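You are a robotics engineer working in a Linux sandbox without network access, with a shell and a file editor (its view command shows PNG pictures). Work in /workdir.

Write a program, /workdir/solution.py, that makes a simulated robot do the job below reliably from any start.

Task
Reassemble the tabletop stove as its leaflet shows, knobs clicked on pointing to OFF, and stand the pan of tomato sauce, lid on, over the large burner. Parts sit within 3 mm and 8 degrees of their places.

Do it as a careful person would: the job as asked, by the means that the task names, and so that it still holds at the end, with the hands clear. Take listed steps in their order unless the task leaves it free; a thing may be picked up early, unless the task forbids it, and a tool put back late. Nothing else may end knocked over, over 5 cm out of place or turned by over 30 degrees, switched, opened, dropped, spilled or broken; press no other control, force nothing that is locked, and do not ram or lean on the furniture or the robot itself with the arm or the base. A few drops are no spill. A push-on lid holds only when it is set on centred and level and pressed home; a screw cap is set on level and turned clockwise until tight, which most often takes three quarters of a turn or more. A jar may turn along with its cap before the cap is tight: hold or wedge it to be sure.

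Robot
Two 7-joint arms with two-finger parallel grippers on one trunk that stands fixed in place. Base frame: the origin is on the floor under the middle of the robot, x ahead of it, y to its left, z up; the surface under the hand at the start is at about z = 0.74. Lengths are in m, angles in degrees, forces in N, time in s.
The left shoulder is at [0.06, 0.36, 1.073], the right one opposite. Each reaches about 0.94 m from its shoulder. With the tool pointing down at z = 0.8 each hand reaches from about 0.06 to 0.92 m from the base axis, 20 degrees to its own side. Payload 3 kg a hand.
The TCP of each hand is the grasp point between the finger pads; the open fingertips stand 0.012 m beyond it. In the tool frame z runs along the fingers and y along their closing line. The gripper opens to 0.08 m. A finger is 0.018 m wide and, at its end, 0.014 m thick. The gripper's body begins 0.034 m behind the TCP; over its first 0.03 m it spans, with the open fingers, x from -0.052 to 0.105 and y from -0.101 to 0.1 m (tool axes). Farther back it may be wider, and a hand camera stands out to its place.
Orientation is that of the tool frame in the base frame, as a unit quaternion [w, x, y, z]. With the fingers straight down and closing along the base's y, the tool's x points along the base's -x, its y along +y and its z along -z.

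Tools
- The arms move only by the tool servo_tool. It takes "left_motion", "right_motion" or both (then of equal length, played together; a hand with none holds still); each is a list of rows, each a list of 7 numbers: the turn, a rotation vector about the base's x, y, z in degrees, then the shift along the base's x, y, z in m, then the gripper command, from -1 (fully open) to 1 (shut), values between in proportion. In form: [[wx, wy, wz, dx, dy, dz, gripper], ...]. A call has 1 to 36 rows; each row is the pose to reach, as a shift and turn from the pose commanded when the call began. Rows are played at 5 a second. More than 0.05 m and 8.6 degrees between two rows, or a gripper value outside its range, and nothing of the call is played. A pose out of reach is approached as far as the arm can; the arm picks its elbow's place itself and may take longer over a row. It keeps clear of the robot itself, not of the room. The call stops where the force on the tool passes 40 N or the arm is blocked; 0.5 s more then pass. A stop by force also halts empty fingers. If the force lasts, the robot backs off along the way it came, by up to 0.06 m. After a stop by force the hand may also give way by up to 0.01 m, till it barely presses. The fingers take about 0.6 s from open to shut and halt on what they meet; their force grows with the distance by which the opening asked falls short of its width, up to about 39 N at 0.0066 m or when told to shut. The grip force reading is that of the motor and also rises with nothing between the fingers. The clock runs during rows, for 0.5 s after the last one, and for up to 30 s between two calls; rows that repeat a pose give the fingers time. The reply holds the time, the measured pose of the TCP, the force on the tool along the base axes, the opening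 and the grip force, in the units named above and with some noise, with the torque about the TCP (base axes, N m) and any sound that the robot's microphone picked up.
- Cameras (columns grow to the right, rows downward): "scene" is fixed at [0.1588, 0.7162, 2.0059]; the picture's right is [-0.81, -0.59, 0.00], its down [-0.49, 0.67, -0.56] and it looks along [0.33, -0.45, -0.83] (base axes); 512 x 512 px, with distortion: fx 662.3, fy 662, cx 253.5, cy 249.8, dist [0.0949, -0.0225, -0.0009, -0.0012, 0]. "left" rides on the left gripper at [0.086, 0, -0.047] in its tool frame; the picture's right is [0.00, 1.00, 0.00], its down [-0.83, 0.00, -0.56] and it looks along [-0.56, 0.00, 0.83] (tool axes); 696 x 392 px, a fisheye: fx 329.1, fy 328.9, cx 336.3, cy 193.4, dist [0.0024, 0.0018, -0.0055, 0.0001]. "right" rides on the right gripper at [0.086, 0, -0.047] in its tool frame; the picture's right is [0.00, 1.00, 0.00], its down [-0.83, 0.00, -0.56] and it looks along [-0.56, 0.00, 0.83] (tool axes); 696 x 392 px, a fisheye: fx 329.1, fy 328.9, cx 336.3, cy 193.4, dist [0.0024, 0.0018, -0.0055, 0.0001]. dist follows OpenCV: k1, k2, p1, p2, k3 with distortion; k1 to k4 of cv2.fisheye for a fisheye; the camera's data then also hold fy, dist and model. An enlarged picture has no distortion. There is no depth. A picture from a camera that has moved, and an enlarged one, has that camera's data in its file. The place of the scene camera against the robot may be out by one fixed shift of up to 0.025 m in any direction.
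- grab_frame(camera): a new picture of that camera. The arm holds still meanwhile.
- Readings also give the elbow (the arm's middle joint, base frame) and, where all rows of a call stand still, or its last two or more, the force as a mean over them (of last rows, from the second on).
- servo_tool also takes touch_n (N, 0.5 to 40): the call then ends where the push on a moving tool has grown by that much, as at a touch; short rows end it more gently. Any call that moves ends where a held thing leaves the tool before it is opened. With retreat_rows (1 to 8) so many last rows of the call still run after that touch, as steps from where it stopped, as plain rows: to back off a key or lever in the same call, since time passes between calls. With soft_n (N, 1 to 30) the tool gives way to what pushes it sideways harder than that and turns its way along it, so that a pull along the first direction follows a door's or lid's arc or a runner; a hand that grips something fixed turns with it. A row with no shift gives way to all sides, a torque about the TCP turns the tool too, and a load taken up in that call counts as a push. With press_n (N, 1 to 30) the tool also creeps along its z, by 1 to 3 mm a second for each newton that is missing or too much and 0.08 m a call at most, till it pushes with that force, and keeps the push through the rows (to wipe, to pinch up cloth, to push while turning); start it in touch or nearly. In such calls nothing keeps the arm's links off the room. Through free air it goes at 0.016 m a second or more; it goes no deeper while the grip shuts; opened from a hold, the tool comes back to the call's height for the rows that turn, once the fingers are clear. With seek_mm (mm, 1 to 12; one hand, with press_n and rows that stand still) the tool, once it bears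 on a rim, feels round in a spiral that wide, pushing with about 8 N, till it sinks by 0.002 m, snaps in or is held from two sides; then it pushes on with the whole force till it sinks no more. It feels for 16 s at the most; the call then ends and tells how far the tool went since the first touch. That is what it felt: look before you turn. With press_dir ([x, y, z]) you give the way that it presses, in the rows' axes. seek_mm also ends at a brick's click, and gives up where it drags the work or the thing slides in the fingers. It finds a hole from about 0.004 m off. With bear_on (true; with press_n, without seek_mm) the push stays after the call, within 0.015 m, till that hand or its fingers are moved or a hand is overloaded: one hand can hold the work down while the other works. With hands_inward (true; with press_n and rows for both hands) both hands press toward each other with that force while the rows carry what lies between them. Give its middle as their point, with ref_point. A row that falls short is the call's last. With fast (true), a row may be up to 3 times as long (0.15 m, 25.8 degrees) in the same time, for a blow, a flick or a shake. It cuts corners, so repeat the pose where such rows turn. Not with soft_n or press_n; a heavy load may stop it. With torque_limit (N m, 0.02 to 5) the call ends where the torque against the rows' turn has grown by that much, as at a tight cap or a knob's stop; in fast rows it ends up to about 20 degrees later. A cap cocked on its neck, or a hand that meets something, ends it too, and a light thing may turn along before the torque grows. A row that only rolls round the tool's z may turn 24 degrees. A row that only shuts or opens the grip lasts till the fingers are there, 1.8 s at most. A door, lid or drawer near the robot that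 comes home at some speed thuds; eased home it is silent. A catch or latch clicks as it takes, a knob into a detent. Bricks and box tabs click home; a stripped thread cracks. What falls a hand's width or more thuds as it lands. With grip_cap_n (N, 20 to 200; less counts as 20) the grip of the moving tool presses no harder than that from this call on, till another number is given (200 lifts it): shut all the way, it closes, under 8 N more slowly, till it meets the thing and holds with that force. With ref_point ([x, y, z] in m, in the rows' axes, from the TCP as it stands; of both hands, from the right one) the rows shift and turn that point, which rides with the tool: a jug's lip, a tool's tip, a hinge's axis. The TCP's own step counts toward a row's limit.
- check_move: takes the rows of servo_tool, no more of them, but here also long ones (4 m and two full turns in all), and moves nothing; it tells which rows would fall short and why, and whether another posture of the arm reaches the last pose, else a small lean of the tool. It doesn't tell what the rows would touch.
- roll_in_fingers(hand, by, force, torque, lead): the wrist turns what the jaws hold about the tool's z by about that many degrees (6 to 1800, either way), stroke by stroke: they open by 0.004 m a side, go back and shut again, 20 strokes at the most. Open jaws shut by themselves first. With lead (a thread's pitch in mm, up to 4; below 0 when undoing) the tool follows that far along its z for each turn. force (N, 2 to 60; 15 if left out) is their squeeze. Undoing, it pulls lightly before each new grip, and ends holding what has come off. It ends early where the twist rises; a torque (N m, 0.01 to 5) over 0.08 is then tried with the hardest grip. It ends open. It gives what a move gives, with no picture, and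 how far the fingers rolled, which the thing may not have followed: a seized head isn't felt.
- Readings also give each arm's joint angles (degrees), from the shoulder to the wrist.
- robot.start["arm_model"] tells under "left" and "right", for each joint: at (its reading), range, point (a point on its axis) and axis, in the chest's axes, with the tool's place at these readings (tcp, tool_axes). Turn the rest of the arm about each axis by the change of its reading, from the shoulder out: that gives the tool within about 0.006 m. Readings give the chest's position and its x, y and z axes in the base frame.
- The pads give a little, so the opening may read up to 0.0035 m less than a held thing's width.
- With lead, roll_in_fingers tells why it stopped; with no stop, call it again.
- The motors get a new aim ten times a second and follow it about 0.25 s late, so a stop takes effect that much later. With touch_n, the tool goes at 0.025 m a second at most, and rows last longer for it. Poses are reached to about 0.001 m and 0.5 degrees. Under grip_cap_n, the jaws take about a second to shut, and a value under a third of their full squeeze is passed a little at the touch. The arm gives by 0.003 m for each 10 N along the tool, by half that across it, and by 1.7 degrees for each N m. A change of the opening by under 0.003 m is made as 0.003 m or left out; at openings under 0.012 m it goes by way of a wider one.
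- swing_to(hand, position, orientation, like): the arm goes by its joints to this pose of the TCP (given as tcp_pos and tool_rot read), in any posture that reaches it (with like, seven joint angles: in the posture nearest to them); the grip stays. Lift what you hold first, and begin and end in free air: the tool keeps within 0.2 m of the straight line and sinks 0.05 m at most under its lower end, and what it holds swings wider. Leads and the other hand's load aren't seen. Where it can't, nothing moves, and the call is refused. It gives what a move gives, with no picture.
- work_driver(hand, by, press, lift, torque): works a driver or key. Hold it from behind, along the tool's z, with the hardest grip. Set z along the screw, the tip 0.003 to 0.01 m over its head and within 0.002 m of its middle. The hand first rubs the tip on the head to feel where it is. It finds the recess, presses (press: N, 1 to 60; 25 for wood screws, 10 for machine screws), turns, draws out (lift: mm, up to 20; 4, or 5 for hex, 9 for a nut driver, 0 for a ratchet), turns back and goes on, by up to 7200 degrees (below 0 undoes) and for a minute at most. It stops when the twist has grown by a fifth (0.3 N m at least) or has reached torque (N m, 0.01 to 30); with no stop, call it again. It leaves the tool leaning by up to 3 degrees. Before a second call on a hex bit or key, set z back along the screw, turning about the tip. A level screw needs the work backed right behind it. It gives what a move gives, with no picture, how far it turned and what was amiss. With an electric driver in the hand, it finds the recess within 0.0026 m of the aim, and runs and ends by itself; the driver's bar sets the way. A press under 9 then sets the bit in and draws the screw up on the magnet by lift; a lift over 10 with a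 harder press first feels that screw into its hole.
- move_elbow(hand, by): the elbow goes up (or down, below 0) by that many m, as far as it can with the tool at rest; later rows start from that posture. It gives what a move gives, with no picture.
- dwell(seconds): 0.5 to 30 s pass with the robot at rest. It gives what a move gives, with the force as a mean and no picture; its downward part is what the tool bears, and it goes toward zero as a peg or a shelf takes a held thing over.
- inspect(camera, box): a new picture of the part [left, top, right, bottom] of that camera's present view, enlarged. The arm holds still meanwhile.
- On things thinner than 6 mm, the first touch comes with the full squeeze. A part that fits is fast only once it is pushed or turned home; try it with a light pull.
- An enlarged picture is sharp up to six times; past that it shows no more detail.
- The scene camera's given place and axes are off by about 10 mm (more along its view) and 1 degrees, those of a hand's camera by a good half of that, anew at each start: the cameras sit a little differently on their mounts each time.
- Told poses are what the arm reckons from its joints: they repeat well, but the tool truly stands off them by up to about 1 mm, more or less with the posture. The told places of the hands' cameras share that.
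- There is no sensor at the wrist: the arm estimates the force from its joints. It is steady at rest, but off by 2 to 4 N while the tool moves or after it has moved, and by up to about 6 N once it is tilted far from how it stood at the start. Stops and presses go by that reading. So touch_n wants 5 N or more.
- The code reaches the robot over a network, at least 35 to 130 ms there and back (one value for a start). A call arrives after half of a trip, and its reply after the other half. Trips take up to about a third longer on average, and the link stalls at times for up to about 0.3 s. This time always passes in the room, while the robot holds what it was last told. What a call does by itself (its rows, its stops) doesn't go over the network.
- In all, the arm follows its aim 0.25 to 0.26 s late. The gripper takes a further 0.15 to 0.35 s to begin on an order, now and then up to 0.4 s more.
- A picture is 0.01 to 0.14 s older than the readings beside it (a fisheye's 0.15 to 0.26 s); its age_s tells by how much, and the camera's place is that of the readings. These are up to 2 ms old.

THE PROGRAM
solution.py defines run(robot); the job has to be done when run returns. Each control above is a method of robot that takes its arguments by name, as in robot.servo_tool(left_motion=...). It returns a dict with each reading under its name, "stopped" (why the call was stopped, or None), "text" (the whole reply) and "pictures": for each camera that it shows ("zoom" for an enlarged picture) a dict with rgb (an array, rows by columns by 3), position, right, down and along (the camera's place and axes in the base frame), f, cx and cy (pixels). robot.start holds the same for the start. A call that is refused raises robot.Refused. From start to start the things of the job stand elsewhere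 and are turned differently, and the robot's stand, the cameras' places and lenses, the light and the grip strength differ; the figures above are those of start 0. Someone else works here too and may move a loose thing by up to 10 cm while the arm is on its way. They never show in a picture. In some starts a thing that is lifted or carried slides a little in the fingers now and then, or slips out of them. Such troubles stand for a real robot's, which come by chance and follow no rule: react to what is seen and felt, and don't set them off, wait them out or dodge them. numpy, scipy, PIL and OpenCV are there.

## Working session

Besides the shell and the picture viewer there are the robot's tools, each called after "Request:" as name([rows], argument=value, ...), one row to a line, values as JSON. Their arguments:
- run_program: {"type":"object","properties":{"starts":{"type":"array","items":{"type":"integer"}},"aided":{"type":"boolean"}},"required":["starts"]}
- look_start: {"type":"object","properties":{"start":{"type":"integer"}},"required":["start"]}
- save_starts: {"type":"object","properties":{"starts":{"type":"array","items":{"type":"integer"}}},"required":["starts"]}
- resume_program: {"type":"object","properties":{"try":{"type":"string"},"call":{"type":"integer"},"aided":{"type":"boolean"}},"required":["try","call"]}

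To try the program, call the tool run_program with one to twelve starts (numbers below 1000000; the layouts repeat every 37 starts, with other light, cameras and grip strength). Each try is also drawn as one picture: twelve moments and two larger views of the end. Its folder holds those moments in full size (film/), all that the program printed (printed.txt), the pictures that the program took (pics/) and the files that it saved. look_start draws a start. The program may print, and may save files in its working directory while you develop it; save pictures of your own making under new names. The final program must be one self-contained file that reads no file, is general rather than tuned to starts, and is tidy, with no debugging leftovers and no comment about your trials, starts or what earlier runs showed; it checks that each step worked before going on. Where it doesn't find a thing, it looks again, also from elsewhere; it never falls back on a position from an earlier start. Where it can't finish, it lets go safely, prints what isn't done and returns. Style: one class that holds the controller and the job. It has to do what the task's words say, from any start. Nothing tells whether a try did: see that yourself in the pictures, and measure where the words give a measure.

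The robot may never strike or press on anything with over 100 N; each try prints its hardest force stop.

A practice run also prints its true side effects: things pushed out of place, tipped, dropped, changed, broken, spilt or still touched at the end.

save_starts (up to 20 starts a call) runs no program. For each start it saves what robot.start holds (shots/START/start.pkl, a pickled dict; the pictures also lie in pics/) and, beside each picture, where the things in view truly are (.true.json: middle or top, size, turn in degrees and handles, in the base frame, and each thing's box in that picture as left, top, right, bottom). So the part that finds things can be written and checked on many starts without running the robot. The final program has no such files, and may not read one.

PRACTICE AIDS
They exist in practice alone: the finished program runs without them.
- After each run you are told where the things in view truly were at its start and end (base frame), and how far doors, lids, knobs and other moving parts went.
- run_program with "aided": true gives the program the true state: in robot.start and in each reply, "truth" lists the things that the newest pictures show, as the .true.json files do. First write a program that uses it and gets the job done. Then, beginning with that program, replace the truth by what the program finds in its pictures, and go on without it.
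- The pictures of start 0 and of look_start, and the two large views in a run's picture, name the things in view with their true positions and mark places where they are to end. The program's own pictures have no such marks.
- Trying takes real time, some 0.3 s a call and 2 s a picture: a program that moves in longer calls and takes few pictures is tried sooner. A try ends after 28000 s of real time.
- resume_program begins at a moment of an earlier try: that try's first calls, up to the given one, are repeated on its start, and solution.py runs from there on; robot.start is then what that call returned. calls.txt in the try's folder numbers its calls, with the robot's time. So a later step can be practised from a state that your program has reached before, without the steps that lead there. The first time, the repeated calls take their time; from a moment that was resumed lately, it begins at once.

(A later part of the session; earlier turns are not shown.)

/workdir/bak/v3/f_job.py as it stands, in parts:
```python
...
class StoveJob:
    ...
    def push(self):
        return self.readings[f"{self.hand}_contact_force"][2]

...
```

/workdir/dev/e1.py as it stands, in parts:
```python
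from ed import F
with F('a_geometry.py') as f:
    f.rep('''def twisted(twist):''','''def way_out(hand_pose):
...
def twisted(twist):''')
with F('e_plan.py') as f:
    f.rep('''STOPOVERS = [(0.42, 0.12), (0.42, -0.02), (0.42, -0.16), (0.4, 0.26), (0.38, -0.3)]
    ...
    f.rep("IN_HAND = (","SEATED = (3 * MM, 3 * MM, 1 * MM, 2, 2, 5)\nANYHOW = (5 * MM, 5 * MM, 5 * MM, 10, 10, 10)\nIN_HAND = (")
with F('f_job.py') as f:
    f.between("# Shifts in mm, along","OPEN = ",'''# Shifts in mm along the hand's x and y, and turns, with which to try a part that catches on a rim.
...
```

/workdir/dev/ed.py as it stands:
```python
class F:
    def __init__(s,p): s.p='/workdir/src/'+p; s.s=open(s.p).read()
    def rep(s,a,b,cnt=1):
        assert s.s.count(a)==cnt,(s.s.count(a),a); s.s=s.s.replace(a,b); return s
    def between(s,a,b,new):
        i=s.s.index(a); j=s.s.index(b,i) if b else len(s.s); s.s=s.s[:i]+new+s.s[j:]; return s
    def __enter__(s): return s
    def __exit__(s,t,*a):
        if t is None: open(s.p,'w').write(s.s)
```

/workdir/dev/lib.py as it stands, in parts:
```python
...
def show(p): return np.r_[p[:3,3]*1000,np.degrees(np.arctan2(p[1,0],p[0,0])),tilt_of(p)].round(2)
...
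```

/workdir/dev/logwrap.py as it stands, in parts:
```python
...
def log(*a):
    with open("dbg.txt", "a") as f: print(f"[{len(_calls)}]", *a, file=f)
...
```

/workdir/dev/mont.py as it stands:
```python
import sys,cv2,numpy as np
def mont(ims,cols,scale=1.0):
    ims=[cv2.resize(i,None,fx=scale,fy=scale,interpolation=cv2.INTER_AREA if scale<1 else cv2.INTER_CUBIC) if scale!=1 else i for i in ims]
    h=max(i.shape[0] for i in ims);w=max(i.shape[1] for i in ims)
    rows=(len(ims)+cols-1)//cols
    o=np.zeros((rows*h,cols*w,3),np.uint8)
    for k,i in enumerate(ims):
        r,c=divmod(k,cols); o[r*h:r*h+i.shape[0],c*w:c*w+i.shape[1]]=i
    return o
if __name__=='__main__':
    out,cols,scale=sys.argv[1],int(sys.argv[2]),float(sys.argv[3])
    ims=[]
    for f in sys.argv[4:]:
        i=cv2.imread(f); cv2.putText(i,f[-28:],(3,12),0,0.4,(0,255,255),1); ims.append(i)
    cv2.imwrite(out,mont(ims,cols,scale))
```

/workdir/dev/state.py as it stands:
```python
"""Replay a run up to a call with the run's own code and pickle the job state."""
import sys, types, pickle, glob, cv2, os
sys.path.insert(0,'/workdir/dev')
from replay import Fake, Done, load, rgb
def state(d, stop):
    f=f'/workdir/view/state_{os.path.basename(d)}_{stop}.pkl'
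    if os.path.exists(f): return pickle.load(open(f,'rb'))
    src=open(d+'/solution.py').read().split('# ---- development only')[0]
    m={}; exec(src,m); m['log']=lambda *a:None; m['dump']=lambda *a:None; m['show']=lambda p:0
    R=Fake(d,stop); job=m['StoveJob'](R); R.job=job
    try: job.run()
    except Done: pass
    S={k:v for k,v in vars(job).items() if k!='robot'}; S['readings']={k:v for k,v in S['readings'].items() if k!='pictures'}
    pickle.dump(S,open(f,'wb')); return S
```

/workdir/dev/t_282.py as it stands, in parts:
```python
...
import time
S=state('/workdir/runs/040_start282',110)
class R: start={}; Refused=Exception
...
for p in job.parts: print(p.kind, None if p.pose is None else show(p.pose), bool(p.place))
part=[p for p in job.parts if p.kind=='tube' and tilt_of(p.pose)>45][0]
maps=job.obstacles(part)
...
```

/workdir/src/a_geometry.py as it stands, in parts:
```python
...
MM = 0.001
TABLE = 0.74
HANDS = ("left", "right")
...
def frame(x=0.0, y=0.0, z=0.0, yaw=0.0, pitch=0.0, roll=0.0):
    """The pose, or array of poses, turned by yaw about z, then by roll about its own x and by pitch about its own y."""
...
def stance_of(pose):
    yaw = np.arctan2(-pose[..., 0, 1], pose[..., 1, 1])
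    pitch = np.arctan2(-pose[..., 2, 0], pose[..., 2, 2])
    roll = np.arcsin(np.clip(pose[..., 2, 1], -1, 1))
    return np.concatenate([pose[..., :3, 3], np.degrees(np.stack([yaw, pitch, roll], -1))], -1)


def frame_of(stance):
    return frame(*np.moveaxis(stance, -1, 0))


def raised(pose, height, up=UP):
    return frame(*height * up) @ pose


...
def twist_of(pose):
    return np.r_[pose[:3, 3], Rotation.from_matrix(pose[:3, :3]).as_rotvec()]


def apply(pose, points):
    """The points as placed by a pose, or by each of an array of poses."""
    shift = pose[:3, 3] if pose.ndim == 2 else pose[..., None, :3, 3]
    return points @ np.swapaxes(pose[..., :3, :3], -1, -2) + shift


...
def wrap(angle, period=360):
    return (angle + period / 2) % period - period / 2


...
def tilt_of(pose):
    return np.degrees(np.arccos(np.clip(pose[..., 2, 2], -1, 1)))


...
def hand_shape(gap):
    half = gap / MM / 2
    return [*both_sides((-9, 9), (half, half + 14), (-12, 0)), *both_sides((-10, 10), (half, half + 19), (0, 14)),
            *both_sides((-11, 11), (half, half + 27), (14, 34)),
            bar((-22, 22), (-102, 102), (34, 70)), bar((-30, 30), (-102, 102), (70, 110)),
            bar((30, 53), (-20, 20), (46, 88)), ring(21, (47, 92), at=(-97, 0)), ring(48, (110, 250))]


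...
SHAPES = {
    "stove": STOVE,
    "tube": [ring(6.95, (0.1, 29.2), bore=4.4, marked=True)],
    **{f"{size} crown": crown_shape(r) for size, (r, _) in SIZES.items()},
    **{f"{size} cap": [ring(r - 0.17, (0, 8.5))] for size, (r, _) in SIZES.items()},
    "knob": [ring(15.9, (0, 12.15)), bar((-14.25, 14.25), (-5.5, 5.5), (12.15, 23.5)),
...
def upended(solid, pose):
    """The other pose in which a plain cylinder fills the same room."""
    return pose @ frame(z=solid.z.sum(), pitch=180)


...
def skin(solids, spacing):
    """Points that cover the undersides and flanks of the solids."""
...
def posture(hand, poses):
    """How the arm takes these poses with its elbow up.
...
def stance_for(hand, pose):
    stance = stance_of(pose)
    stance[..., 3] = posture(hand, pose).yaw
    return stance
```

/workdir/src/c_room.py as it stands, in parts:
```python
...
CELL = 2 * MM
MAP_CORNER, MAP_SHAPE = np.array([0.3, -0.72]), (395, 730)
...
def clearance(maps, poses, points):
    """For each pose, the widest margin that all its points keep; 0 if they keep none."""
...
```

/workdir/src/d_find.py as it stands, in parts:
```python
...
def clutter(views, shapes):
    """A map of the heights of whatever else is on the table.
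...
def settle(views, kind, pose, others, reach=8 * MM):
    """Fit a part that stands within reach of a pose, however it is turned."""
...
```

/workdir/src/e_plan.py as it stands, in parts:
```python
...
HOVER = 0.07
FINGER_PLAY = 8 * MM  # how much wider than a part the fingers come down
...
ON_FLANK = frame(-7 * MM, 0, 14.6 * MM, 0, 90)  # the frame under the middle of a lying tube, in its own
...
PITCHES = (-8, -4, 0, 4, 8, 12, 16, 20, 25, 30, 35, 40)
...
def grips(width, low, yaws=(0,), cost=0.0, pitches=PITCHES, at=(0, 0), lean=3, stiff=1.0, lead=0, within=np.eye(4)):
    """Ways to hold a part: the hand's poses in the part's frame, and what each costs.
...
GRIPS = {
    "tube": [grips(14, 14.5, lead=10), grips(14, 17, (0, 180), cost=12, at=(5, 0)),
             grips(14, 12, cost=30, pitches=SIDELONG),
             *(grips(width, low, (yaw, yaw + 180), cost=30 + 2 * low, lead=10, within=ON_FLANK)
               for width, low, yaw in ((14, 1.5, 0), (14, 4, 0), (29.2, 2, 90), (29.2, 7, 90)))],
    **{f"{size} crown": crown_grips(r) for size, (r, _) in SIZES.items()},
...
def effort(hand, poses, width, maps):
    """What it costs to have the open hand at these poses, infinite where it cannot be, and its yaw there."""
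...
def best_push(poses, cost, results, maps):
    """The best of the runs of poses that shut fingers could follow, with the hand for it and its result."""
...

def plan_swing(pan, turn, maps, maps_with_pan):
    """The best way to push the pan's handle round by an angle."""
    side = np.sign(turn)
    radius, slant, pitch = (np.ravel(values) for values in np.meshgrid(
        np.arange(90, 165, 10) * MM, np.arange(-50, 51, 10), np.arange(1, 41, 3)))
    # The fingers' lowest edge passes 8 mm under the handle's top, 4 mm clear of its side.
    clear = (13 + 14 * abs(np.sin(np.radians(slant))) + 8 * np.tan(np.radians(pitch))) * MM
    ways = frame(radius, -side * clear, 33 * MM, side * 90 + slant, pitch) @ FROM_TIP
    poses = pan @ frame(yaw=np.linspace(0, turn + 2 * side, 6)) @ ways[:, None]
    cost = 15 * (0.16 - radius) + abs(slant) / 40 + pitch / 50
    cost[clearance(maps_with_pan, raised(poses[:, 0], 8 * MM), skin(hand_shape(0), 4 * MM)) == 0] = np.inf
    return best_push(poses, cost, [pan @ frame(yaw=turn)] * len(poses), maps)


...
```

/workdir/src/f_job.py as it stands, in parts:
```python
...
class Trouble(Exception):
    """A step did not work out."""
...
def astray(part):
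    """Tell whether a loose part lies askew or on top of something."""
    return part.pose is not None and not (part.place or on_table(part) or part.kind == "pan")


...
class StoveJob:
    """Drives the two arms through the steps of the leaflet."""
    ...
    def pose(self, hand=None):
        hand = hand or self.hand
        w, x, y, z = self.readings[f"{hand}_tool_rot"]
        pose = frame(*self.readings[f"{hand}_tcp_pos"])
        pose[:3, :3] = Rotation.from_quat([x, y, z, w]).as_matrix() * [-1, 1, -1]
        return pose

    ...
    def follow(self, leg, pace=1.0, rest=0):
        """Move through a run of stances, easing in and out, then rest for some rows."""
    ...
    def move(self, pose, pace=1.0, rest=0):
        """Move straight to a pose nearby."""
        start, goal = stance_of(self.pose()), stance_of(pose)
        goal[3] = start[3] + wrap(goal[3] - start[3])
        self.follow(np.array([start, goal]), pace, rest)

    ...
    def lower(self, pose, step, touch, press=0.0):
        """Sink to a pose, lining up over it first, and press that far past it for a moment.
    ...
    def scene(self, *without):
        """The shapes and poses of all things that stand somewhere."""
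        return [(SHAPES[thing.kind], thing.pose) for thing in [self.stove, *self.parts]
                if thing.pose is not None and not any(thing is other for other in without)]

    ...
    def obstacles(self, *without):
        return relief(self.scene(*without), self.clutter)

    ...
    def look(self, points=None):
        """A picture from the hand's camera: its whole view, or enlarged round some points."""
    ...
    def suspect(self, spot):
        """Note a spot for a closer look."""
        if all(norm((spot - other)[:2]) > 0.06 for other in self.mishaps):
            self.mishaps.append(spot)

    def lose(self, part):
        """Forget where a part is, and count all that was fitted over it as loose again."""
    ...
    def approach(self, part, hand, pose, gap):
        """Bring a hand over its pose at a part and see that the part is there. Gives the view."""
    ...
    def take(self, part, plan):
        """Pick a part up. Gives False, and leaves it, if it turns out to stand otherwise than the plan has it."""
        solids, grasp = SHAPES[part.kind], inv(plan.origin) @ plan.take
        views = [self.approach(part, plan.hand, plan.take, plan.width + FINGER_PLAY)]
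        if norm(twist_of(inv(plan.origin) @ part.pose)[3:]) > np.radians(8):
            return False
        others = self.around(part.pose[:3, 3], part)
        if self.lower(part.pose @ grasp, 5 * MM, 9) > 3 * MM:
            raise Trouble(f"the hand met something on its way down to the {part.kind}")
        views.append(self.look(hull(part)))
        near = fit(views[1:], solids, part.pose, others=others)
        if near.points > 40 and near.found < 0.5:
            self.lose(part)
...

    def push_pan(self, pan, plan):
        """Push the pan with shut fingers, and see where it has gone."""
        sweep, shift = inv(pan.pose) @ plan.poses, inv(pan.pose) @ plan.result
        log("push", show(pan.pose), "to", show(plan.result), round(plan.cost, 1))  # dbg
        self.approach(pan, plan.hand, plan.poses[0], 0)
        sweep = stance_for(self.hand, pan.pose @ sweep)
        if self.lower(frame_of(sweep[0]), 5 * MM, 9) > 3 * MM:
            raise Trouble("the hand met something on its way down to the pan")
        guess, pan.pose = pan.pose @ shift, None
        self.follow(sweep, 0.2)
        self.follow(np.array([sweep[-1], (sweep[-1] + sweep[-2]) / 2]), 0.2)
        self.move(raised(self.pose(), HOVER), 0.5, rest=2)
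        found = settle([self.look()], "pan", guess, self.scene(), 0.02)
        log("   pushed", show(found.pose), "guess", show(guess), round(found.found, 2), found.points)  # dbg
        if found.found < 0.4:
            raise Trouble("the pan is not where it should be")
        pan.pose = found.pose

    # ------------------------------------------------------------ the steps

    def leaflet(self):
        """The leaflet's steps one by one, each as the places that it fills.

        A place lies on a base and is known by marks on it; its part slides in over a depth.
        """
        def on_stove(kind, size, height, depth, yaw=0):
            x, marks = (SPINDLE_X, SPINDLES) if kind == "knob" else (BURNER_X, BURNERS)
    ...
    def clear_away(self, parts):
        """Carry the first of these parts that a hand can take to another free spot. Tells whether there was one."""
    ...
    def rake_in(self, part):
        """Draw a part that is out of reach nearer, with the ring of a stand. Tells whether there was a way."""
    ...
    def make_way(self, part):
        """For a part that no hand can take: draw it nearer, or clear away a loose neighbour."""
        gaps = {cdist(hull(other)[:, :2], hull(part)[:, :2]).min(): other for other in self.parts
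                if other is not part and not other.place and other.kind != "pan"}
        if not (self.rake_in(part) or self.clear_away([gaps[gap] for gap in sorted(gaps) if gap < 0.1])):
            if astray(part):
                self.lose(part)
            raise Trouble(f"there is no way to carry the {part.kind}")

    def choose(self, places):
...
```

```bash
cd /workdir/dev && sed -i "s#282',110)#282',108)#; s#if p.kind=='tube' and tilt_of#if p.kind=='tube' and p.pose is not None and tilt_of#; /^for p in job.parts: print/d" t_282.py && python t_282.py
```

```text
Setback: something has been moved.
Setback: the tube slipped out of the fingers.
-0.1 [(np.float64(0.74), 0.051), (np.float64(0.76), -0.739), (np.float64(0.78), -0.739), (np.float64(0.8), -0.739), (np.float64(0.82), -0.739), (np.float64(0.84), -0.739), (np.float64(0.86), -0.739), (np.float64(0.88), 0.036), (np.float64(0.9), 0.079), (np.float64(0.92), 0.122), (np.float64(0.94), 0.165), (np.float64(0.96), 0.208)]
-0.05 [(np.float64(0.74), 0.051), (np.float64(0.76), -0.739), (np.float64(0.78), -0.739), (np.float64(0.8), -0.739), (np.float64(0.82), -0.739), (np.float64(0.84), -0.739), (np.float64(0.86), -0.739), (np.float64(0.88), 0.036), (np.float64(0.9), 0.079), (np.float64(0.92), 0.122), (np.float64(0.94), 0.165), (np.float64(0.96), 0.208)]
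0.012 [(np.float64(0.74), 0.051), (np.float64(0.76), -0.739), (np.float64(0.78), -0.739), (np.float64(0.8), -0.739), (np.float64(0.82), -0.739), (np.float64(0.84), -0.739), (np.float64(0.86), -0.739), (np.float64(0.88), 0.031), (np.float64(0.9), 0.074), (np.float64(0.92), 0.118), (np.float64(0.94), 0.161), (np.float64(0.96), 0.203)]
0.07 [(np.float64(0.74), 0.051), (np.float64(0.76), -0.739), (np.float64(0.78), -0.739), (np.float64(0.8), -0.739), (np.float64(0.82), -0.739), (np.float64(0.84), -0.739), (np.float64(0.86), -0.739), (np.float64(0.88), 0.031), (np.float64(0.9), 0.074), (np.float64(0.92), 0.118), (np.float64(0.94), 0.161), (np.float64(0.96), 0.203)]
0.12 [(np.float64(0.74), -0.739), (np.float64(0.76), -0.739), (np.float64(0.78), -0.739), (np.float64(0.8), -0.739), (np.float64(0.82), -0.739), (np.float64(0.84), -0.739), (np.float64(0.86), -0.739), (np.float64(0.88), 0.027), (np.float64(0.9), 0.07), (np.float64(0.92), 0.113), (np.float64(0.94), 0.156), (np.float64(0.96), 0.199)]
```

View /workdir/view/m282.png

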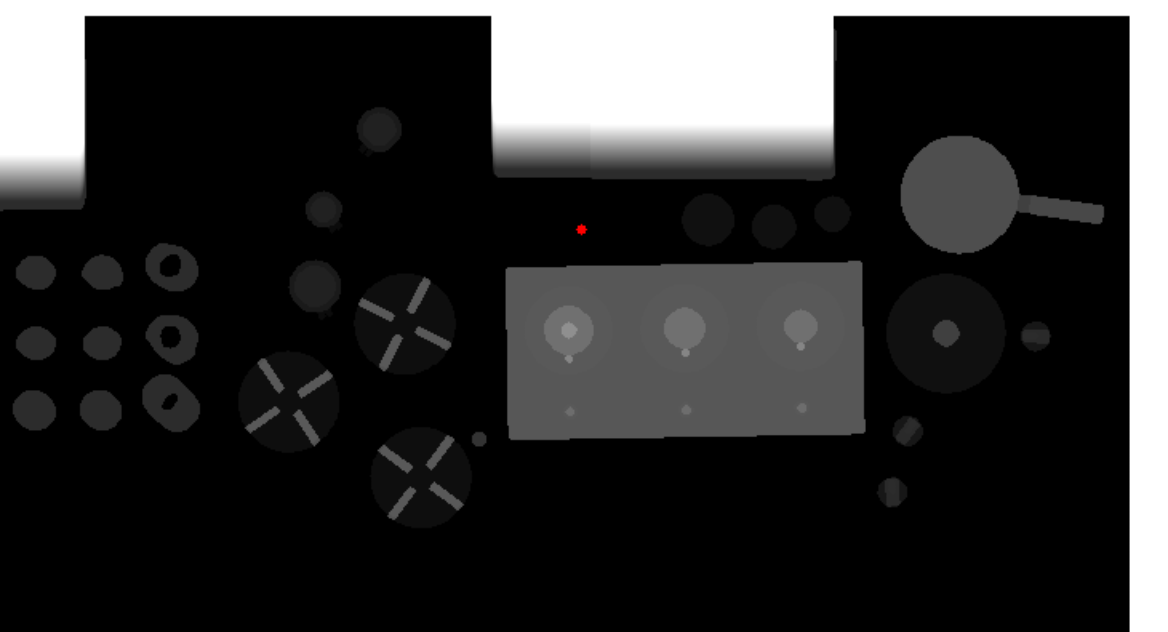

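```bash
cd /workdir/dev && cat t_lying.py | head -40; cat > t_282b.py <<'EOF'
from lib import *
from state import state
S=state('/workdir/runs/040_start282',108)
class R: start={}; Refused=Exception
job=StoveJob(R); vars(job).update(S)
part=[p for p in job.parts if p.kind=='tube' and p.pose is not None and tilt_of(p.pose)>45][0]
maps=job.obstacles(part)
mid=part.pose@ON_FLANK
print(show(part.pose),show(mid))
flat=frame(*mid[:2,3],TABLE,stance_of(part.pose@frame(pitch=-90))[3])
print(show(flat))
for hand in HANDS:
  for skew in (0,10,-10,20,-20,30,-30,40,-40):
    for off in (0,8,-8):
      for low in (1.5,4):
        res=[]
        for yaw in (0,180):
            w=grips(14+(18*abs(np.sin(np.radians(skew)))+14*(1/np.cos(np.radians(skew))-1)),low,(yaw+skew,),lead=10,at=(off,0),pitches=(-16,-12,*PITCHES,45,50))
            w2=frame(off*MM)@grips(14,low,(yaw+skew,),lead=10,pitches=(-16,-12,*PITCHES,45,50)).poses
            P=flat@w2
            c,_=effort(hand,P,w.width,maps)
            res+=[(yaw,int(round(stance_of(p)[4])),round(x,1)) for p,x in zip(P,c) if np.isfinite(x)]
        if res: print(hand,skew,off,low,res)
EOF
python t_282b.py | sed 's/np.float64//g' | cut -c1-200
```

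```text
from lib import *
import lib, state
lib.log=lambda *a:None
S=state.state('../runs/024_start225',100)
class R: start={}; Refused=Exception
job=StoveJob(R); vars(job).update(S)
tube=[q for q in job.parts if q.kind=='tube' and not q.place][0]; rng=np.random.default_rng(int(sys.argv[1]))
print(show(job.stove.pose), MAP_CORNER[0]+CELL*np.argmax(job.clutter[:,int(0.72/CELL)]>0))
def desc(p): return 'NONE' if p.cost==np.inf else f"{p.hand} take {stance_of(p.take)[3:].round()} put {stance_of(p.put).round(2)} {'LAY' if tilt_of(p.target)>45 else 'up'} {p.cost:.1f}"
for k in range(int(sys.argv[2])):
    x,y,b=(rng.uniform(0.745,0.875),rng.uniform(-0.08,0.13),rng.uniform(0,360)) if sys.argv[1]=="1" else (rng.uniform(0.4,0.52),rng.uniform(-0.35,0.15),rng.uniform(0,360))
    tube.pose=frame(x,y,TABLE+0.007,b,90)@frame(z=-0.0146)
    t0=time.time(); p=job.plan_away(tube); print(round(x,3),round(y,3),round(wrap(b,180)),desc(p),round(time.time()-t0),flush=True)
    if p.cost<np.inf and tilt_of(p.target)>45:
        tube.pose=p.target@p.turn; print('      then',desc(job.plan_away(tube)))
[802.69  13.96 746.95  -5.25  88.76] [817.08  12.64 754.26 174.75 178.76]
[817.08  12.64 740.    -5.25   0.  ]
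```

```bash
cd /workdir/dev && cat > t_282c.py <<'EOF'
from lib import *
from state import state
S=state('/workdir/runs/040_start282',108)
class R: start={}; Refused=Exception
job=StoveJob(R); vars(job).update(S)
part=[p for p in job.parts if p.kind=='tube' and p.pose is not None and tilt_of(p.pose)>45][0]
maps=job.obstacles(part)
flat=frame(0.817,0.0126,TABLE,0)
pitches=np.arange(-20,51,5)
solids=hand_shape(0.014+FINGER_PLAY)
names=['tip','tip','f2','f2','f3','f3','B1','B2','nose','cam','wrist']
for hand in ('left',):
  for yaw in range(-210,120,15):
    w=grips(14,4,(yaw,),lead=10,pitches=pitches); P=flat@w.poses
    sl=posture(hand,P).slack
    row=[]
    for p,s in zip(P,sl):
        bad=[n for n,so in zip(names,solids) if clearance(maps,p[None],skin([so],4*MM))[0]==0]
        row.append(('R' if s<=0 else '')+''.join(sorted(set(b[0] if b[0]!='B' else b[1] for b in bad))) or 'OK')
    print(f'{yaw:5d}',' '.join(f'{r:>6}' for r in row))
print('     ',' '.join(f'{p:>6}' for p in pitches))
EOF
python t_282c.py
```

```text
 -210   R12c   R12c   R12c    R1c    R1c    R1c    R1c    1cn     1n     1n    R1n    R1n    R1n   R12n  R12nw
 -195     Rc     Rc     Rc     Rc     Rc     Rc     Rc     cn     1n     1n    R1n    R1n    R1n  R12nw  R12nw
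 -180     Rc     Rc     Rc     Rc     Rc     Rc     Rc     cn      n      n      n     Rn     Rn  R12nw  R12nw
 -165     Rc     Rc     Rc     Rc     Rc     Rc     Rc    Rcn      n     1n     1n     1n     1n    12n   12nw
 -150   R12c   R12c   R12c    R1c    R1c    R1c    R1c    R1n    R1n     1n     1n     1n     1n    12n    12n
 -135   R12c   R12c   R12c   R12c   R12c   R12c     R1     R1    R1n    R1n   R12n   R12n   R12n   R12n   R12n
 -120   R12c   R12c   R12c    R12    R12    R12    R12    R12    R12     R1    R12   R12n   R12n   R12n   R12n
 -105    R12    R12    R12    R12    R12    R12    R12    R12    R12    R12    R12    R12    R12    R12    R12
  -90    R12    R12    R12    R12    R12    R12    R12    R12    R12    R12    R12    R12    R12    R12    R12
  -75    R12    R12    R12    R12    R12    R12    R12    R12    R12    R12    R12    R12    R12    R12    R12
  -60     1c    12c   R12c    R12    R12    R12    R12    R12    R12    R12    R12   R12n   R12n  R12nw  R12nw
  -45     1c     1c    R1c     R1    R12    R12    R12    R12    R12    R12   R12n  R12nw  R12nw  R12nw  R12nw
  -30     1c     1c    R1c     R1     R1     R1    R12    R12   R12n   R12n  R12nw  R12nw  R12nw  R12nw  R12nw
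  -15     1c      c     Rc     Rc     Rc      R      R      R     Rn    R2n  R12nw  R12nw  R12nw  R12nw  R12nw
    0      c      c     Rc     Rc     Rc      R      R      R     Rn     Rn    Rnw    Rnw   R2nw   R2nw  R12nw
   15      c     Rc     Rc      R      R      R      R      R     Rn    R2n  R12nw  R12nw  R12nw  R12nw  R12nw
   30    R1c    R1c    R1c     R1     R1     R1    R12    R12    R12   R12n  R12nw  R12nw  R12nw  R12nw  R12nw
   45    R1c    R1c    R1c    R12    R12    R12    R12    R12    R12    R12   R12n  R12nw  R12nw  R12nw  R12nw
   60   R12c   R12c   R12c    R12    R12    R12    R12    R12    R12    R12    R12   R12n   R12n  R12nw  R12nw
   75    R12    R12    R12    R12    R12    R12    R12    R12    R12    R12    R12    R12    R12    R12    R12
   90    R12    R12    R12    R12    R12    R12    R12    R12    R12    R12    R12    R12    R12    R12    R12
  105   R12c    R12    R12    R12    R12    R12    R12    R12    R12     12     12     12     12     12     12
         -20    -15    -10     -5      0      5     10     15     20     25     30     35     40     45     50
```

```bash
cd /workdir/dev && cat > t_282d.py <<'EOF'
from lib import *
from state import state
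S=state('/workdir/runs/040_start282',108)
class R: start={}; Refused=Exception
job=StoveJob(R); vars(job).update(S)
part=[p for p in job.parts if p.kind=='tube' and p.pose is not None and tilt_of(p.pose)>45][0]
for p in job.parts:
    if 'cap' in p.kind: p.pose=None
maps=job.obstacles(part)
rng=np.random.default_rng(0)
flat=frame(0.817,0.0126,TABLE+0.007,-5)
N=200000
off=rng.uniform(-12,12,N); skew=rng.uniform(-35,35,N); flip=rng.integers(0,2,N)*180; pitch=rng.uniform(-20,45,N); roll=rng.uniform(-20,20,N); low=rng.uniform(-5.5,-1.5,N)
s=np.sin(np.radians(pitch))
P=flat@frame(off*MM,0,0,0,0,roll)@frame(0,0,(low+(9-10*abs(s))*abs(s))*MM,flip+skew,pitch)@frame(-10*MM*s,0,12*MM)
for hand in HANDS:
    c,_=effort(hand,P,0.018,maps); ok=np.isfinite(c); print(hand,ok.sum())
    for fl in (0,180):
        k=ok&(flip==fl)
        if k.any():
            print(' flip',fl,k.sum())
            for n,v in dict(off=off,skew=skew,pitch=pitch,roll=roll,low=low,cost=c).items(): print('   ',n,np.percentile(v[k],[0,10,50,90,100]).round(1))
EOF
python t_282d.py
```

```text
left 7
 flip 0 2
    off [-3.3 -3.1 -2.3 -1.4 -1.2]
    skew [23.4 23.5 23.9 24.3 24.4]
    pitch [-9.2 -9.  -8.3 -7.6 -7.4]
    roll [-17.7 -17.6 -17.  -16.3 -16.2]
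    low [-2.4 -2.3 -2.  -1.6 -1.6]
    cost [6.6 6.6 6.8 6.9 6.9]
 flip 180 5
    off [-11.5 -11.3  -7.7  10.9  11.4]
    skew [-30.2 -29.1 -26.9 -22.5 -22.1]
    pitch [ 8.   8.5  9.9 22.6 22.8]
    roll [-10.3  -9.6  -8.6  -7.5  -7.3]
    low [-3.5 -3.5 -3.3 -2.  -1.9]
    cost [3.  3.  3.3 3.7 3.9]
right 0
```

```bash
cd /workdir && for d in runs/0[2-4]*_start*; do [ -f $d/dbg.txt ] && grep -A3 "TROUBLE the tube slipped" $d/dbg.txt | grep -m2 "located" | sed "s#^#$d $(grep -c INJECT $d/dbg.txt) #"; done | cut -c1-120; grep -l "DROPS = dict" runs/0[2-4]*_start*/solution.py | cut -d/ -f2 | tr '\n' ' '; echo; echo slips; for r in 024 025 026 027 031 032 033 040; do cat runs/${r}_start*/printed.txt 2>/dev/null | grep -o "the [a-z ]* slipped" | sed 's/large\|medium\|small//' ; done | sort | uniq -c; ls -d runs/0{24,25,26,27,31,32,33,40}_start* | wc -l; ls view/state_*
```

```text
runs/024_start225 0 [99] located tube [837.9  -6.5 746.2 -64.7  89.6] 0.81
runs/025_start225 8 [58] located tube [ 697.    53.4  799.6 -161.5   86.5] 0.73
runs/025_start225 8 [109] located tube [781.5   9.5 740.  162.6   0.7] 0.83
runs/025_start226 2 [57] located tube [ 749.8   27.3  739.9 -178.2    0.9] 0.87
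runs/025_start226 2 [74] located tube [732.1  86.4 740.2  14.8   0.4] 0.86
runs/025_start227 1 [77] located tube [ 661.9 -225.1  793.7    0.7    0.3] 0.84
runs/025_start228 8 [56] located tube [ 689.3  157.2  740.4 -115.2    0.2] 0.91
runs/025_start228 8 [75] located tube [673.4 118.5 740.3 105.3   0.7] 0.85
runs/025_start229 2 [57] located tube [733.4   2.9 790.2  26.7   0.3] 0.84
runs/025_start229 2 [113] located tube [685.7  30.8 806.1 149.4   0.4] 0.82
runs/025_start230 2 [77] located tube [716.4 -53.3 789.9 114.9   0.4] 0.92
runs/025_start230 2 [114] located tube [ 567.7 -178.7  789.9  -80.3    0.6] 0.76
runs/027_start245 0 [59] located tube [ 791.8   48.6  746.2 -104.9   88.9] 0.84
runs/027_start247 0 [97] located tube [786.  -48.5 740.9 175.9   0.8] 0.84
runs/033_start266 0 [55] located tube [ 790.9   89.9  740.  -117.3    0.6] 0.88
runs/040_start282 0 [91] located tube [802.7  14.  746.3  -5.3  88.8] 0.81
021_start210 021_start211 021_start212 021_start213 022_start210 022_start211 022_start212 022_start213 023_start211 023_start212 025_start225 025_start226 025_start227 025_start228 025_start229 025_start230 026_start231 026_start232 026_start233 026_start234 026_start235 028_start238 029_start248 029_start249 029_start250 030_start238 
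slips
      7 the  cap slipped
      9 the  crown slipped
      3 the lid slipped
      1 the pan slipped
     10 the stand slipped
     31 the tube slipped
72
view/state_020_start210_183.pkl
view/state_024_start225_100.pkl
view/state_027_start236_41.pkl
view/state_027_start237_41.pkl
view/state_027_start238_200.pkl
view/state_027_start238_41.pkl
view/state_027_start239_41.pkl
view/state_027_start240_41.pkl
view/state_027_start241_41.pkl
view/state_027_start242_41.pkl
view/state_027_start243_41.pkl
view/state_027_start244_41.pkl
view/state_027_start245_41.pkl
view/state_027_start246_41.pkl
view/state_027_start247_41.pkl
view/state_040_start282_108.pkl
view/state_040_start282_110.pkl
```

```bash
cd /workdir/dev && cat > t_cor.py <<'EOF'
from lib import *
import lib
from state import state
lib.log=lambda *a:None
class R: start={}; Refused=Exception
def can_take(pose,maps):
    best=np.inf; turns=frame(yaw=np.arange(0,360,10))
    for p in (pose,upended(*SHAPES['tube'],pose)):
        for hand in HANDS:
            for ways in GRIPS['tube']:
                best=min(best,effort(hand,p@turns@ways.poses[:,None],ways.width,maps)[0].min())
    return best
for run,call in (('040_start282',66),('040_start284',60),('040_start275',60),('040_start276',60)):
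    S=state('/workdir/runs/'+run,call)
    job=StoveJob(R); vars(job).update(S)
    for p in job.parts:
        if not p.place: p.pose=None
    maps=job.obstacles(); sx=job.stove.pose[0,3]
    print(run,show(job.stove.pose),'leaflet',MAP_CORNER[0]+CELL*np.argmax(job.clutter[:,int(0.72/CELL)]>0))
    xs=np.arange(sx+0.105+0.02,0.86,0.02)
    for x in xs[::-1]:
        print(f'{x:.3f}',' '.join(''.join('+' if can_take(frame(x,y,TABLE+0.007,b,90)@frame(z=-0.0146),maps)<np.inf else '.' for b in (0,30,60,90,120,150)) for y in (0.14,0.09,0.04,-0.01,-0.06,-0.12,-0.2)),flush=True)
EOF
time python t_cor.py
```

```text
040_start282 [ 650.51 -117.47  789.83    0.98    0.01] leaflet 0.8680000000000001
0.856 ++++++ ...... ...+.. ...+.. ...... ...... ...+..
0.836 ++++++ .+++++ ...+.. ...+.. ...... ...+.. +..+..
0.816 ++++++ ++++++ ...... ...... ...++. ..+++. +.+++.
0.796 ++++++ ++++++ +.++++ ++.+.. +.+++. ++++++ ++++++
0.776 ++++++ ++.++. ...+.. ...+.. +..+.. +..+.. +..+..
040_start284 [ 640.59 -104.77  789.89    2.6     0.01] leaflet 0.8740000000000001
0.846 ++++++ +++.++ +++++. ++++++ +.++++ +.+..+ +.++..
0.826 ++++++ ++++++ +++++. ++++++ ++.++. ++++++ ++++++
0.806 ++++++ ++++++ +.++.+ ++.+.+ +++++. ++++++ ++++++
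0.786 ++++++ ++++++ +.++++ ++.+++ +++++. ++++++ ++++++
0.766 ++++++ ++++++ +..++. +..+.. +..+.. +..+.. +..+..
040_start275 [ 606.52 -108.34  789.82    5.36    0.02] leaflet 0.8740000000000001
0.852 ++++++ ++++++ ++++.+ ++.+.+ ++.+.+ +..+.+ +..+..
0.832 ++++++ ++++++ ++++++ ++++++ ++++++ ++++++ ++++++
0.812 ++++++ ++++++ ++++++ ++++++ ++++++ ++++++ ++++++
0.792 ++++++ ++++++ ++++++ ++++++ ++++++ ++++++ ++++++
0.772 ++++++ ++++++ ++++++ ++++++ ++++++ ++++++ ++++++
0.752 ++++++ ++++++ ++++++ ++++++ ++++++ ++++++ ++++++
0.732 ++++++ ++++++ ++++++ ++.++. +..++. +..+.. +..+..
040_start276 [ 592.79 -125.67  789.74    1.11    0.01] leaflet 0.8660000000000001
0.858 ++++++ ++++++ +..+.. +..+.. +..+.. +..+.. +..+..
0.838 ++++++ ++++++ ++++++ ++++++ ++++++ ++++++ ++++++
0.818 ++++++ ++++++ ++++++ ++++++ ++++++ ++++++ ++++++
0.798 ++++++ ++++++ ++++++ ++++++ ++++++ ++++++ ++++++
0.778 ++++++ ++++++ ++++++ ++++++ ++++++ ++++++ ++++++
0.758 ++++++ ++++++ ++++++ ++++++ ++++++ ++++++ ++++++
0.738 ++++++ ++++++ ++++++ ++++++ ++++++ ++++++ ++++++
0.718 ++++++ ++++++ ++.++. +..+.. +..+.. ++.+.+ ++.+.+
real	7m3.167s
user	6m56.576s
sys	0m3.463s
```

```bash
cd /workdir/dev && cat > t_tip.py <<'EOF'
from lib import *
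import lib
from state import state
class R: start={}; Refused=Exception
S=state('/workdir/runs/040_start282',66)
job=StoveJob(R); vars(job).update(S)
for p in job.parts:
    if not p.place: p.pose=None
maps=job.obstacles()
yaw,pitch,roll=(np.ravel(v) for v in np.meshgrid(np.arange(-180,180,15),np.arange(-12,41,4),(-10,0,10)))
for low in (4,8,10):
  print('low',low)
  for x in np.arange(0.86,0.76,-0.01):
    row=[]
    for y in (0.09,0.06,0.03,0.0,-0.03,-0.06,-0.12,-0.2):
        lift=9*abs(np.sin(np.radians(pitch)))+14*abs(np.sin(np.radians(roll)))
        P=frame(x,y,TABLE+(low+lift)*MM,yaw,pitch,roll)@frame(z=12*MM)
        row.append(sum(np.isfinite(effort(h,P,-FINGER_PLAY,maps)[0]).sum() for h in HANDS))
    print(f'{x:.2f}',' '.join(f'{r:4d}' for r in row),flush=True)
EOF
time python t_tip.py
```

```text
low 4
0.86    1    1    0    0    0    0    0    0
0.85    9    6    5    4    4    3    1    0
0.84   13    7    3    2    3    2    2    9
0.83   16    4    1    0    0    1    8   19
0.82   23    2    0    0    0    2    5   26
0.81   36    5    0    0    1    3    7   28
0.80   54   13    1    2    3    4   10   27
0.79   73   18    9    9   12   13   24   38
0.78   51   18    3    6    5   10   16   26
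0.77   18    3    0    0    0    1    3    4
low 8
0.86    1    1    1    0    0    0    0    0
0.85   20   13    9   10    7    4    3    6
0.84   24   16   11   11   10    7    4   15
0.83   30   10    4    3    2    2    9   22
0.82   37    8    2    2    3    3   10   31
0.81   53   16    6    4    5    7   18   42
0.80   85   33   15   14   12   17   40   54
0.79  115   64   31   23   25   36   67   75
0.78   92   46   20   19   20   29   33   44
0.77   31   11    1    2    2    1    3    4
low 10
0.86    1    1    1    0    0    0    0    0
0.85   23   15   12   16   11    7    6    6
0.84   31   19   11   11   10    8   12   20
0.83   40   18    6    5    4    5   14   28
0.82   55   15    4    3    6   11   16   40
0.81   69   29   14   11   16   17   30   54
0.80  103   51   31   30   33   36   56   70
0.79  142   80   52   44   43   53   84   91
0.78  101   54   25   23   28   36   39   49
0.77   32   14    2    2    3    2    3    4
real	0m11.415s
user	0m11.177s
sys	0m0.142s
```

```bash
cd /workdir && sed -n 80,135p dev/logwrap.py; cat dev/t_slide2.py | head -50
```

```text
                            try:
                                if self.rake_in(part): log_("RAKED", part.kind, show(part.pose)); return
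                            finally: EASY_REACH = 0.83
            plain_adv(self)
        StoveJob.advance = advance
    if DROPS.get("steps"):
        import itertools
        whole = StoveJob.leaflet
        StoveJob.leaflet = lambda self: itertools.islice(whole(self), DROPS["steps"])
    try:
        if DROPS.get("state"):
            d, n = DROPS["state"]
            Logged.start = {**pickle.load(open(f"/workdir/runs/{d}/log.pkl", "rb"))[0]}
            job = StoveJob(Logged()); vars(job).update(pickle.load(open(f"/workdir/view/state_{d}_{n}.pkl", "rb")))
            job.readings.update(robot.start); job.complete(job.steps.pop()); job.withdraw()
        else:
            job = StoveJob(Logged()); job.run()
    except Exception:
        import traceback
        with open('dbg.txt','a') as f: traceback.print_exc(file=f)
        print(traceback.format_exc()[-300:])
    finally:
        import resource, time; log_("peak MB", resource.getrusage(resource.RUSAGE_SELF).ru_maxrss // 1024, "cpu", round(time.process_time()))
        pickle.dump((robot.start, log), open("log.pkl", "wb"))
_view_of = view_of
def view_of(picture, *a):
    v = _view_of(picture, *a); v.rgb = picture["rgb"]; return v
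from t_slide import *
def setup(run,kind,xyy,alone=True):
    S=state.state(f'../runs/027_start{run}',41); job=Sim(R); vars(job).update(S); job.trace=[]; job.steps=[]
    pose=frame(xyy[0]/1000,xyy[1]/1000,TABLE,xyy[2])
    part=min((q for q in job.parts if q.kind==kind),key=lambda q:norm(q.pose[:2,3]-pose[:2,3]))
    for step in job.leaflet():
        job.steps.append(step); last=any(p.kind==part.kind for p in step)
        for p in step:
            qs=[q for q in job.parts if q.kind==p.kind and not q.place and q is not part]
            if qs and not (last and p is step[-1] and kind in('knob','tube','stand')): q=qs[0]; q.pose=target_of(p); q.place,p.part=p,q
        if last: break
    part.pose=pose
    return job,part
CASES=[(245,'knob',(694,-642,84)),(244,'pan',(833,-501,-114)),(241,'medium crown',(1015,224,-4)),(245,'knob',(683,-631,87)),(245,'large cap',(813,-54,1)),(246,'pan',(955,-426,-91)),(239,'pan',(915,-466,-93)),(239,'pan',(927,-444,-100)),(245,'medium crown',(951,180,-35))]
if __name__=='__main__':
  ims=[]
  for c in CASES:
    job,part=setup(*c)
    h=np.maximum(footprints(job.scene()),(TABLE+job.clutter)*(job.clutter>0)); h[:,:int((COUNTER_Y+0.72)/CELL)]=0.92
    ims.append(cv2.applyColorMap(np.uint8(np.clip((h-0.72)/0.15,0,1)*255),cv2.COLORMAP_JET)[::-1,::-1][:330,130:])
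    try:
        for _ in range(8):
            job.advance()
            if part.place: break
    except Trouble as t: print(t)
    print(c,job.trace)
  pass
```

```bash
cd /workdir && python - <<'EOF'
import sys; sys.path.insert(0,'/workdir/dev')
from ed import F
with F('a_geometry.py') as f:
    f.rep('''def apply(pose, points):''','''def turn_between(one, other):
    return np.degrees(norm(twist_of(inv(one) @ other)[3:]))


def apply(pose, points):''')
with F('e_plan.py') as f:
    f.rep('''def plan_swing(pan, turn, maps, maps_with_pan):''','''def plan_shove(kind, pose, maps, maps_with_part):
    """The best way to push a part along the table with the side of a finger, to where the hands have more room."""
    points, probes = apply(pose, skin(SHAPES[kind], 6 * MM)), grips(0, 2, np.arange(0, 360, 15)).poses
    middle = np.r_[(points.min(0) + points.max(0))[:2] / 2, TABLE]
    low = min((points[:, 2].max() - TABLE) / 2 / MM + 1, 8)

    def room_at(spot):
        return sum(np.isfinite(effort(hand, frame(*spot) @ probes, -FINGER_PLAY, maps)[0]).sum() for hand in HANDS)

    options, to_beat = [], 1.5 * room_at(middle)
    for bearing, length in product(range(0, 360, 15), (0.03, 0.06, 0.1)):
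        shift = length * frame(yaw=bearing)[:3, 0]
        if clearance(maps, frame(*np.outer(shift, np.linspace(0.3, 1.3, 8))), points).min() > 0:
            options.append(Record(bearing=bearing, length=length, shift=shift, room=room_at(middle + shift)))
    slants = np.r_[-30:31:10, 150:211:10]
    for option in sorted((option for option in options if option.room > to_beat), key=lambda option: -option.room):
        ways, toward = grips(0, low, slants + 90, lead=10), frame(*middle, option.bearing)
        behind = apply(inv(toward), points)[:, 0].min() - 14 * MM
        aside = np.repeat([0, -7 * MM, 7 * MM], len(ways.poses))
        run = frame(behind + np.linspace(-8 * MM, option.length, 6), aside[:, None])
        poses = toward @ run @ np.tile(ways.poses, (3, 1, 1))[:, None]
        cost = np.tile(ways.cost + abs(wrap(stance_of(ways.poses)[:, 3] - 90, 180)) / 10, 3) + 2 * (aside != 0)
        cost[clearance(maps_with_part, poses[:, 0], skin(hand_shape(0), 4 * MM)) == 0] = np.inf
        plan = best_push(poses, cost, [frame(*option.shift) @ pose] * len(poses), maps)
        if plan.cost < np.inf:
            return plan
    return None


def plan_swing(pan, turn, maps, maps_with_pan):''')
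with F('f_job.py') as f:
    f.rep('''        if norm(twist_of(inv(plan.origin) @ part.pose)[3:]) > np.radians(8):''','''        if turn_between(plan.origin, part.pose) > 8:''')
    f.between('''    def push_pan(self, pan, plan):''','''    # ------------------------------------------------------------ the steps''','''    def push(self, part, plan):
        """Push a part with shut fingers, if it stands as the plan has it. Gives the pose that it should have then."""
        origin = part.pose
        log("push", show(part.pose), "to", show(plan.result), plan.hand, stance_of(plan.poses[0]).round(3), round(plan.cost, 1))  # dbg
        self.approach(part, plan.hand, plan.poses[0], 0)
        if turn_between(origin, part.pose) > 8:
            return part.pose
        sweep = stance_for(self.hand, part.pose @ inv(origin) @ plan.poses)
        if self.lower(frame_of(sweep[0]), 5 * MM, 9) > 3 * MM:
            raise Trouble(f"the hand met something on its way down to the {part.kind}")
        guess, part.pose = part.pose @ inv(origin) @ plan.result, None
        self.follow(sweep, 0.2)
        self.follow(np.array([sweep[-1], (sweep[-1] + sweep[-2]) / 2]), 0.2)
        self.move(raised(self.pose(), HOVER), 0.5, rest=2)
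        return guess

    def push_pan(self, pan, plan):
        """Push the pan, and see where it has gone."""
        guess = self.push(pan, plan)
        found = settle([self.look()], "pan", guess, self.scene(pan), 0.02)
        log("   pushed", show(found.pose), "guess", show(guess), round(found.found, 2), found.points)  # dbg
        if found.found < 0.4:
            raise Trouble("the pan is not where it should be")
        pan.pose = found.pose

''')
    f.rep('''        """For a part that no hand can take: draw it nearer, or clear away a loose neighbour."""''',
          '''        """For a part that no hand can take: draw it nearer, clear away a loose neighbour, or push it into the open."""''')
    f.rep('''        if not (self.rake_in(part) or self.clear_away([gaps[gap] for gap in sorted(gaps) if gap < 0.1])):
            if astray(part):
                self.lose(part)
            raise Trouble(f"there is no way to carry the {part.kind}")
''','''        if self.rake_in(part) or self.clear_away([gaps[gap] for gap in sorted(gaps) if gap < 0.1]):
            return
        shove = plan_shove(part.kind, part.pose, self.obstacles(part), self.obstacles())
        if not shove:
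            if astray(part):
                self.lose(part)
            raise Trouble(f"there is no way to carry the {part.kind}")
        self.suspect(self.push(part, shove)[:3, 3])
''')
EOF
cd dev && cat > t_shove.py <<'EOF'
from lib import *
import lib
from state import state
lib.log=lambda *a:None
class R: start={}; Refused=Exception
S=state('/workdir/runs/040_start282',108)
job=StoveJob(R); vars(job).update(S)
part=[p for p in job.parts if p.kind=='tube' and p.pose is not None and tilt_of(p.pose)>45][0]
def desc(p): return 'NONE' if not p else f"{p.hand} from {stance_of(p.poses[0]).round(3)} shift {(p.result-part.pose)[:2,3].round(3)} cost {p.cost:.1f}"
t=time.time(); p=plan_shove('tube',part.pose,job.obstacles(part),job.obstacles()); print(desc(p),time.time()-t)
for q in job.parts:
    if 'cap' in q.kind: q.pose=None
for x,y,b in [(0.856,0.09,0),(0.856,0.04,0),(0.856,-0.06,90),(0.836,0.04,30),(0.836,-0.06,60),(0.816,0.04,90),(0.816,-0.01,120),(0.776,0.04,0),(0.776,-0.06,150),(0.766,-0.01,80),(0.83,-0.12,0)]:
    part.pose=frame(x,y,TABLE+0.007,b,90)@frame(z=-0.0146)
    t=time.time(); p=plan_shove('tube',part.pose,job.obstacles(part),job.obstacles()); print(x,y,b,desc(p),round(time.time()-t,1),flush=True)
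EOF
python t_shove.py
```

```text
left from [  0.81   -0.017   0.762 170.     16.      0.   ] shift [0.  0.1] cost 5.7 1.0144989490509033
0.856 0.09 0 NONE 2.2
0.856 0.04 0 NONE 1.3
0.856 -0.06 90 right from [  0.847  -0.096   0.763 170.     35.      0.   ] shift [0.   0.06] cost 7.4 1.0
0.836 0.04 30 left from [   0.841    0.005    0.763 -170.      30.       0.   ] shift [0.  0.1] cost 6.8 1.1
0.836 -0.06 60 right from [  0.841  -0.021   0.763 160.     30.      0.   ] shift [ 0.  -0.1] cost 7.2 1.0
0.816 0.04 90 left from [  0.808   0.003   0.762 180.     16.      0.   ] shift [0.  0.1] cost 4.1 1.2
0.816 -0.01 120 NONE 1.8
0.776 0.04 0 left from [  0.776   0.011   0.76  180.      4.      0.   ] shift [0.  0.1] cost 1.0 0.9
0.776 -0.06 150 right from [ 0.773 -0.022  0.76   5.    -0.     0.   ] shift [ 0.026 -0.097] cost 6.2 1.0
0.766 -0.01 80 NONE 3.0
0.83 -0.12 0 right from [ 0.823 -0.091  0.76  20.    -4.     0.   ] shift [ 0.   -0.06] cost 7.6 1.3
```

```bash
cd /workdir; cat dev/build.sh; wc -l src/*.py; ls bak; ls runs | tail -20
```

```text
#!/bin/bash
cd /workdir
if [ "$1" = clean ]; then cat src/[a-z]_*.py | grep -v '# dbg$' > solution.py; else cat src/[a-z]_*.py dev/logwrap.py > solution.py; fi
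if [ "$1" = drop ]; then echo "DROPS = dict($2)" >> solution.py; fi
python3 -c "import ast;ast.parse(open('solution.py').read())"; wc -l solution.py
  298 src/a_geometry.py
  199 src/b_vision.py
   84 src/c_room.py
  220 src/d_find.py
  214 src/e_plan.py
  833 src/f_job.py
 1848 total
src_1500
src_1530
v10_clean.py
v10_src
v3
v4
v5_src
v6_src
v7_src
v8_src
v9_src
032_start274
033_start266
034_start266
035_start266
036_start266
037_start266
038_start266
039_start266
040_start275
040_start276
040_start277
040_start278
040_start279
040_start280
040_start281
040_start282
040_start283
040_start284
040_start285
040_start286
```

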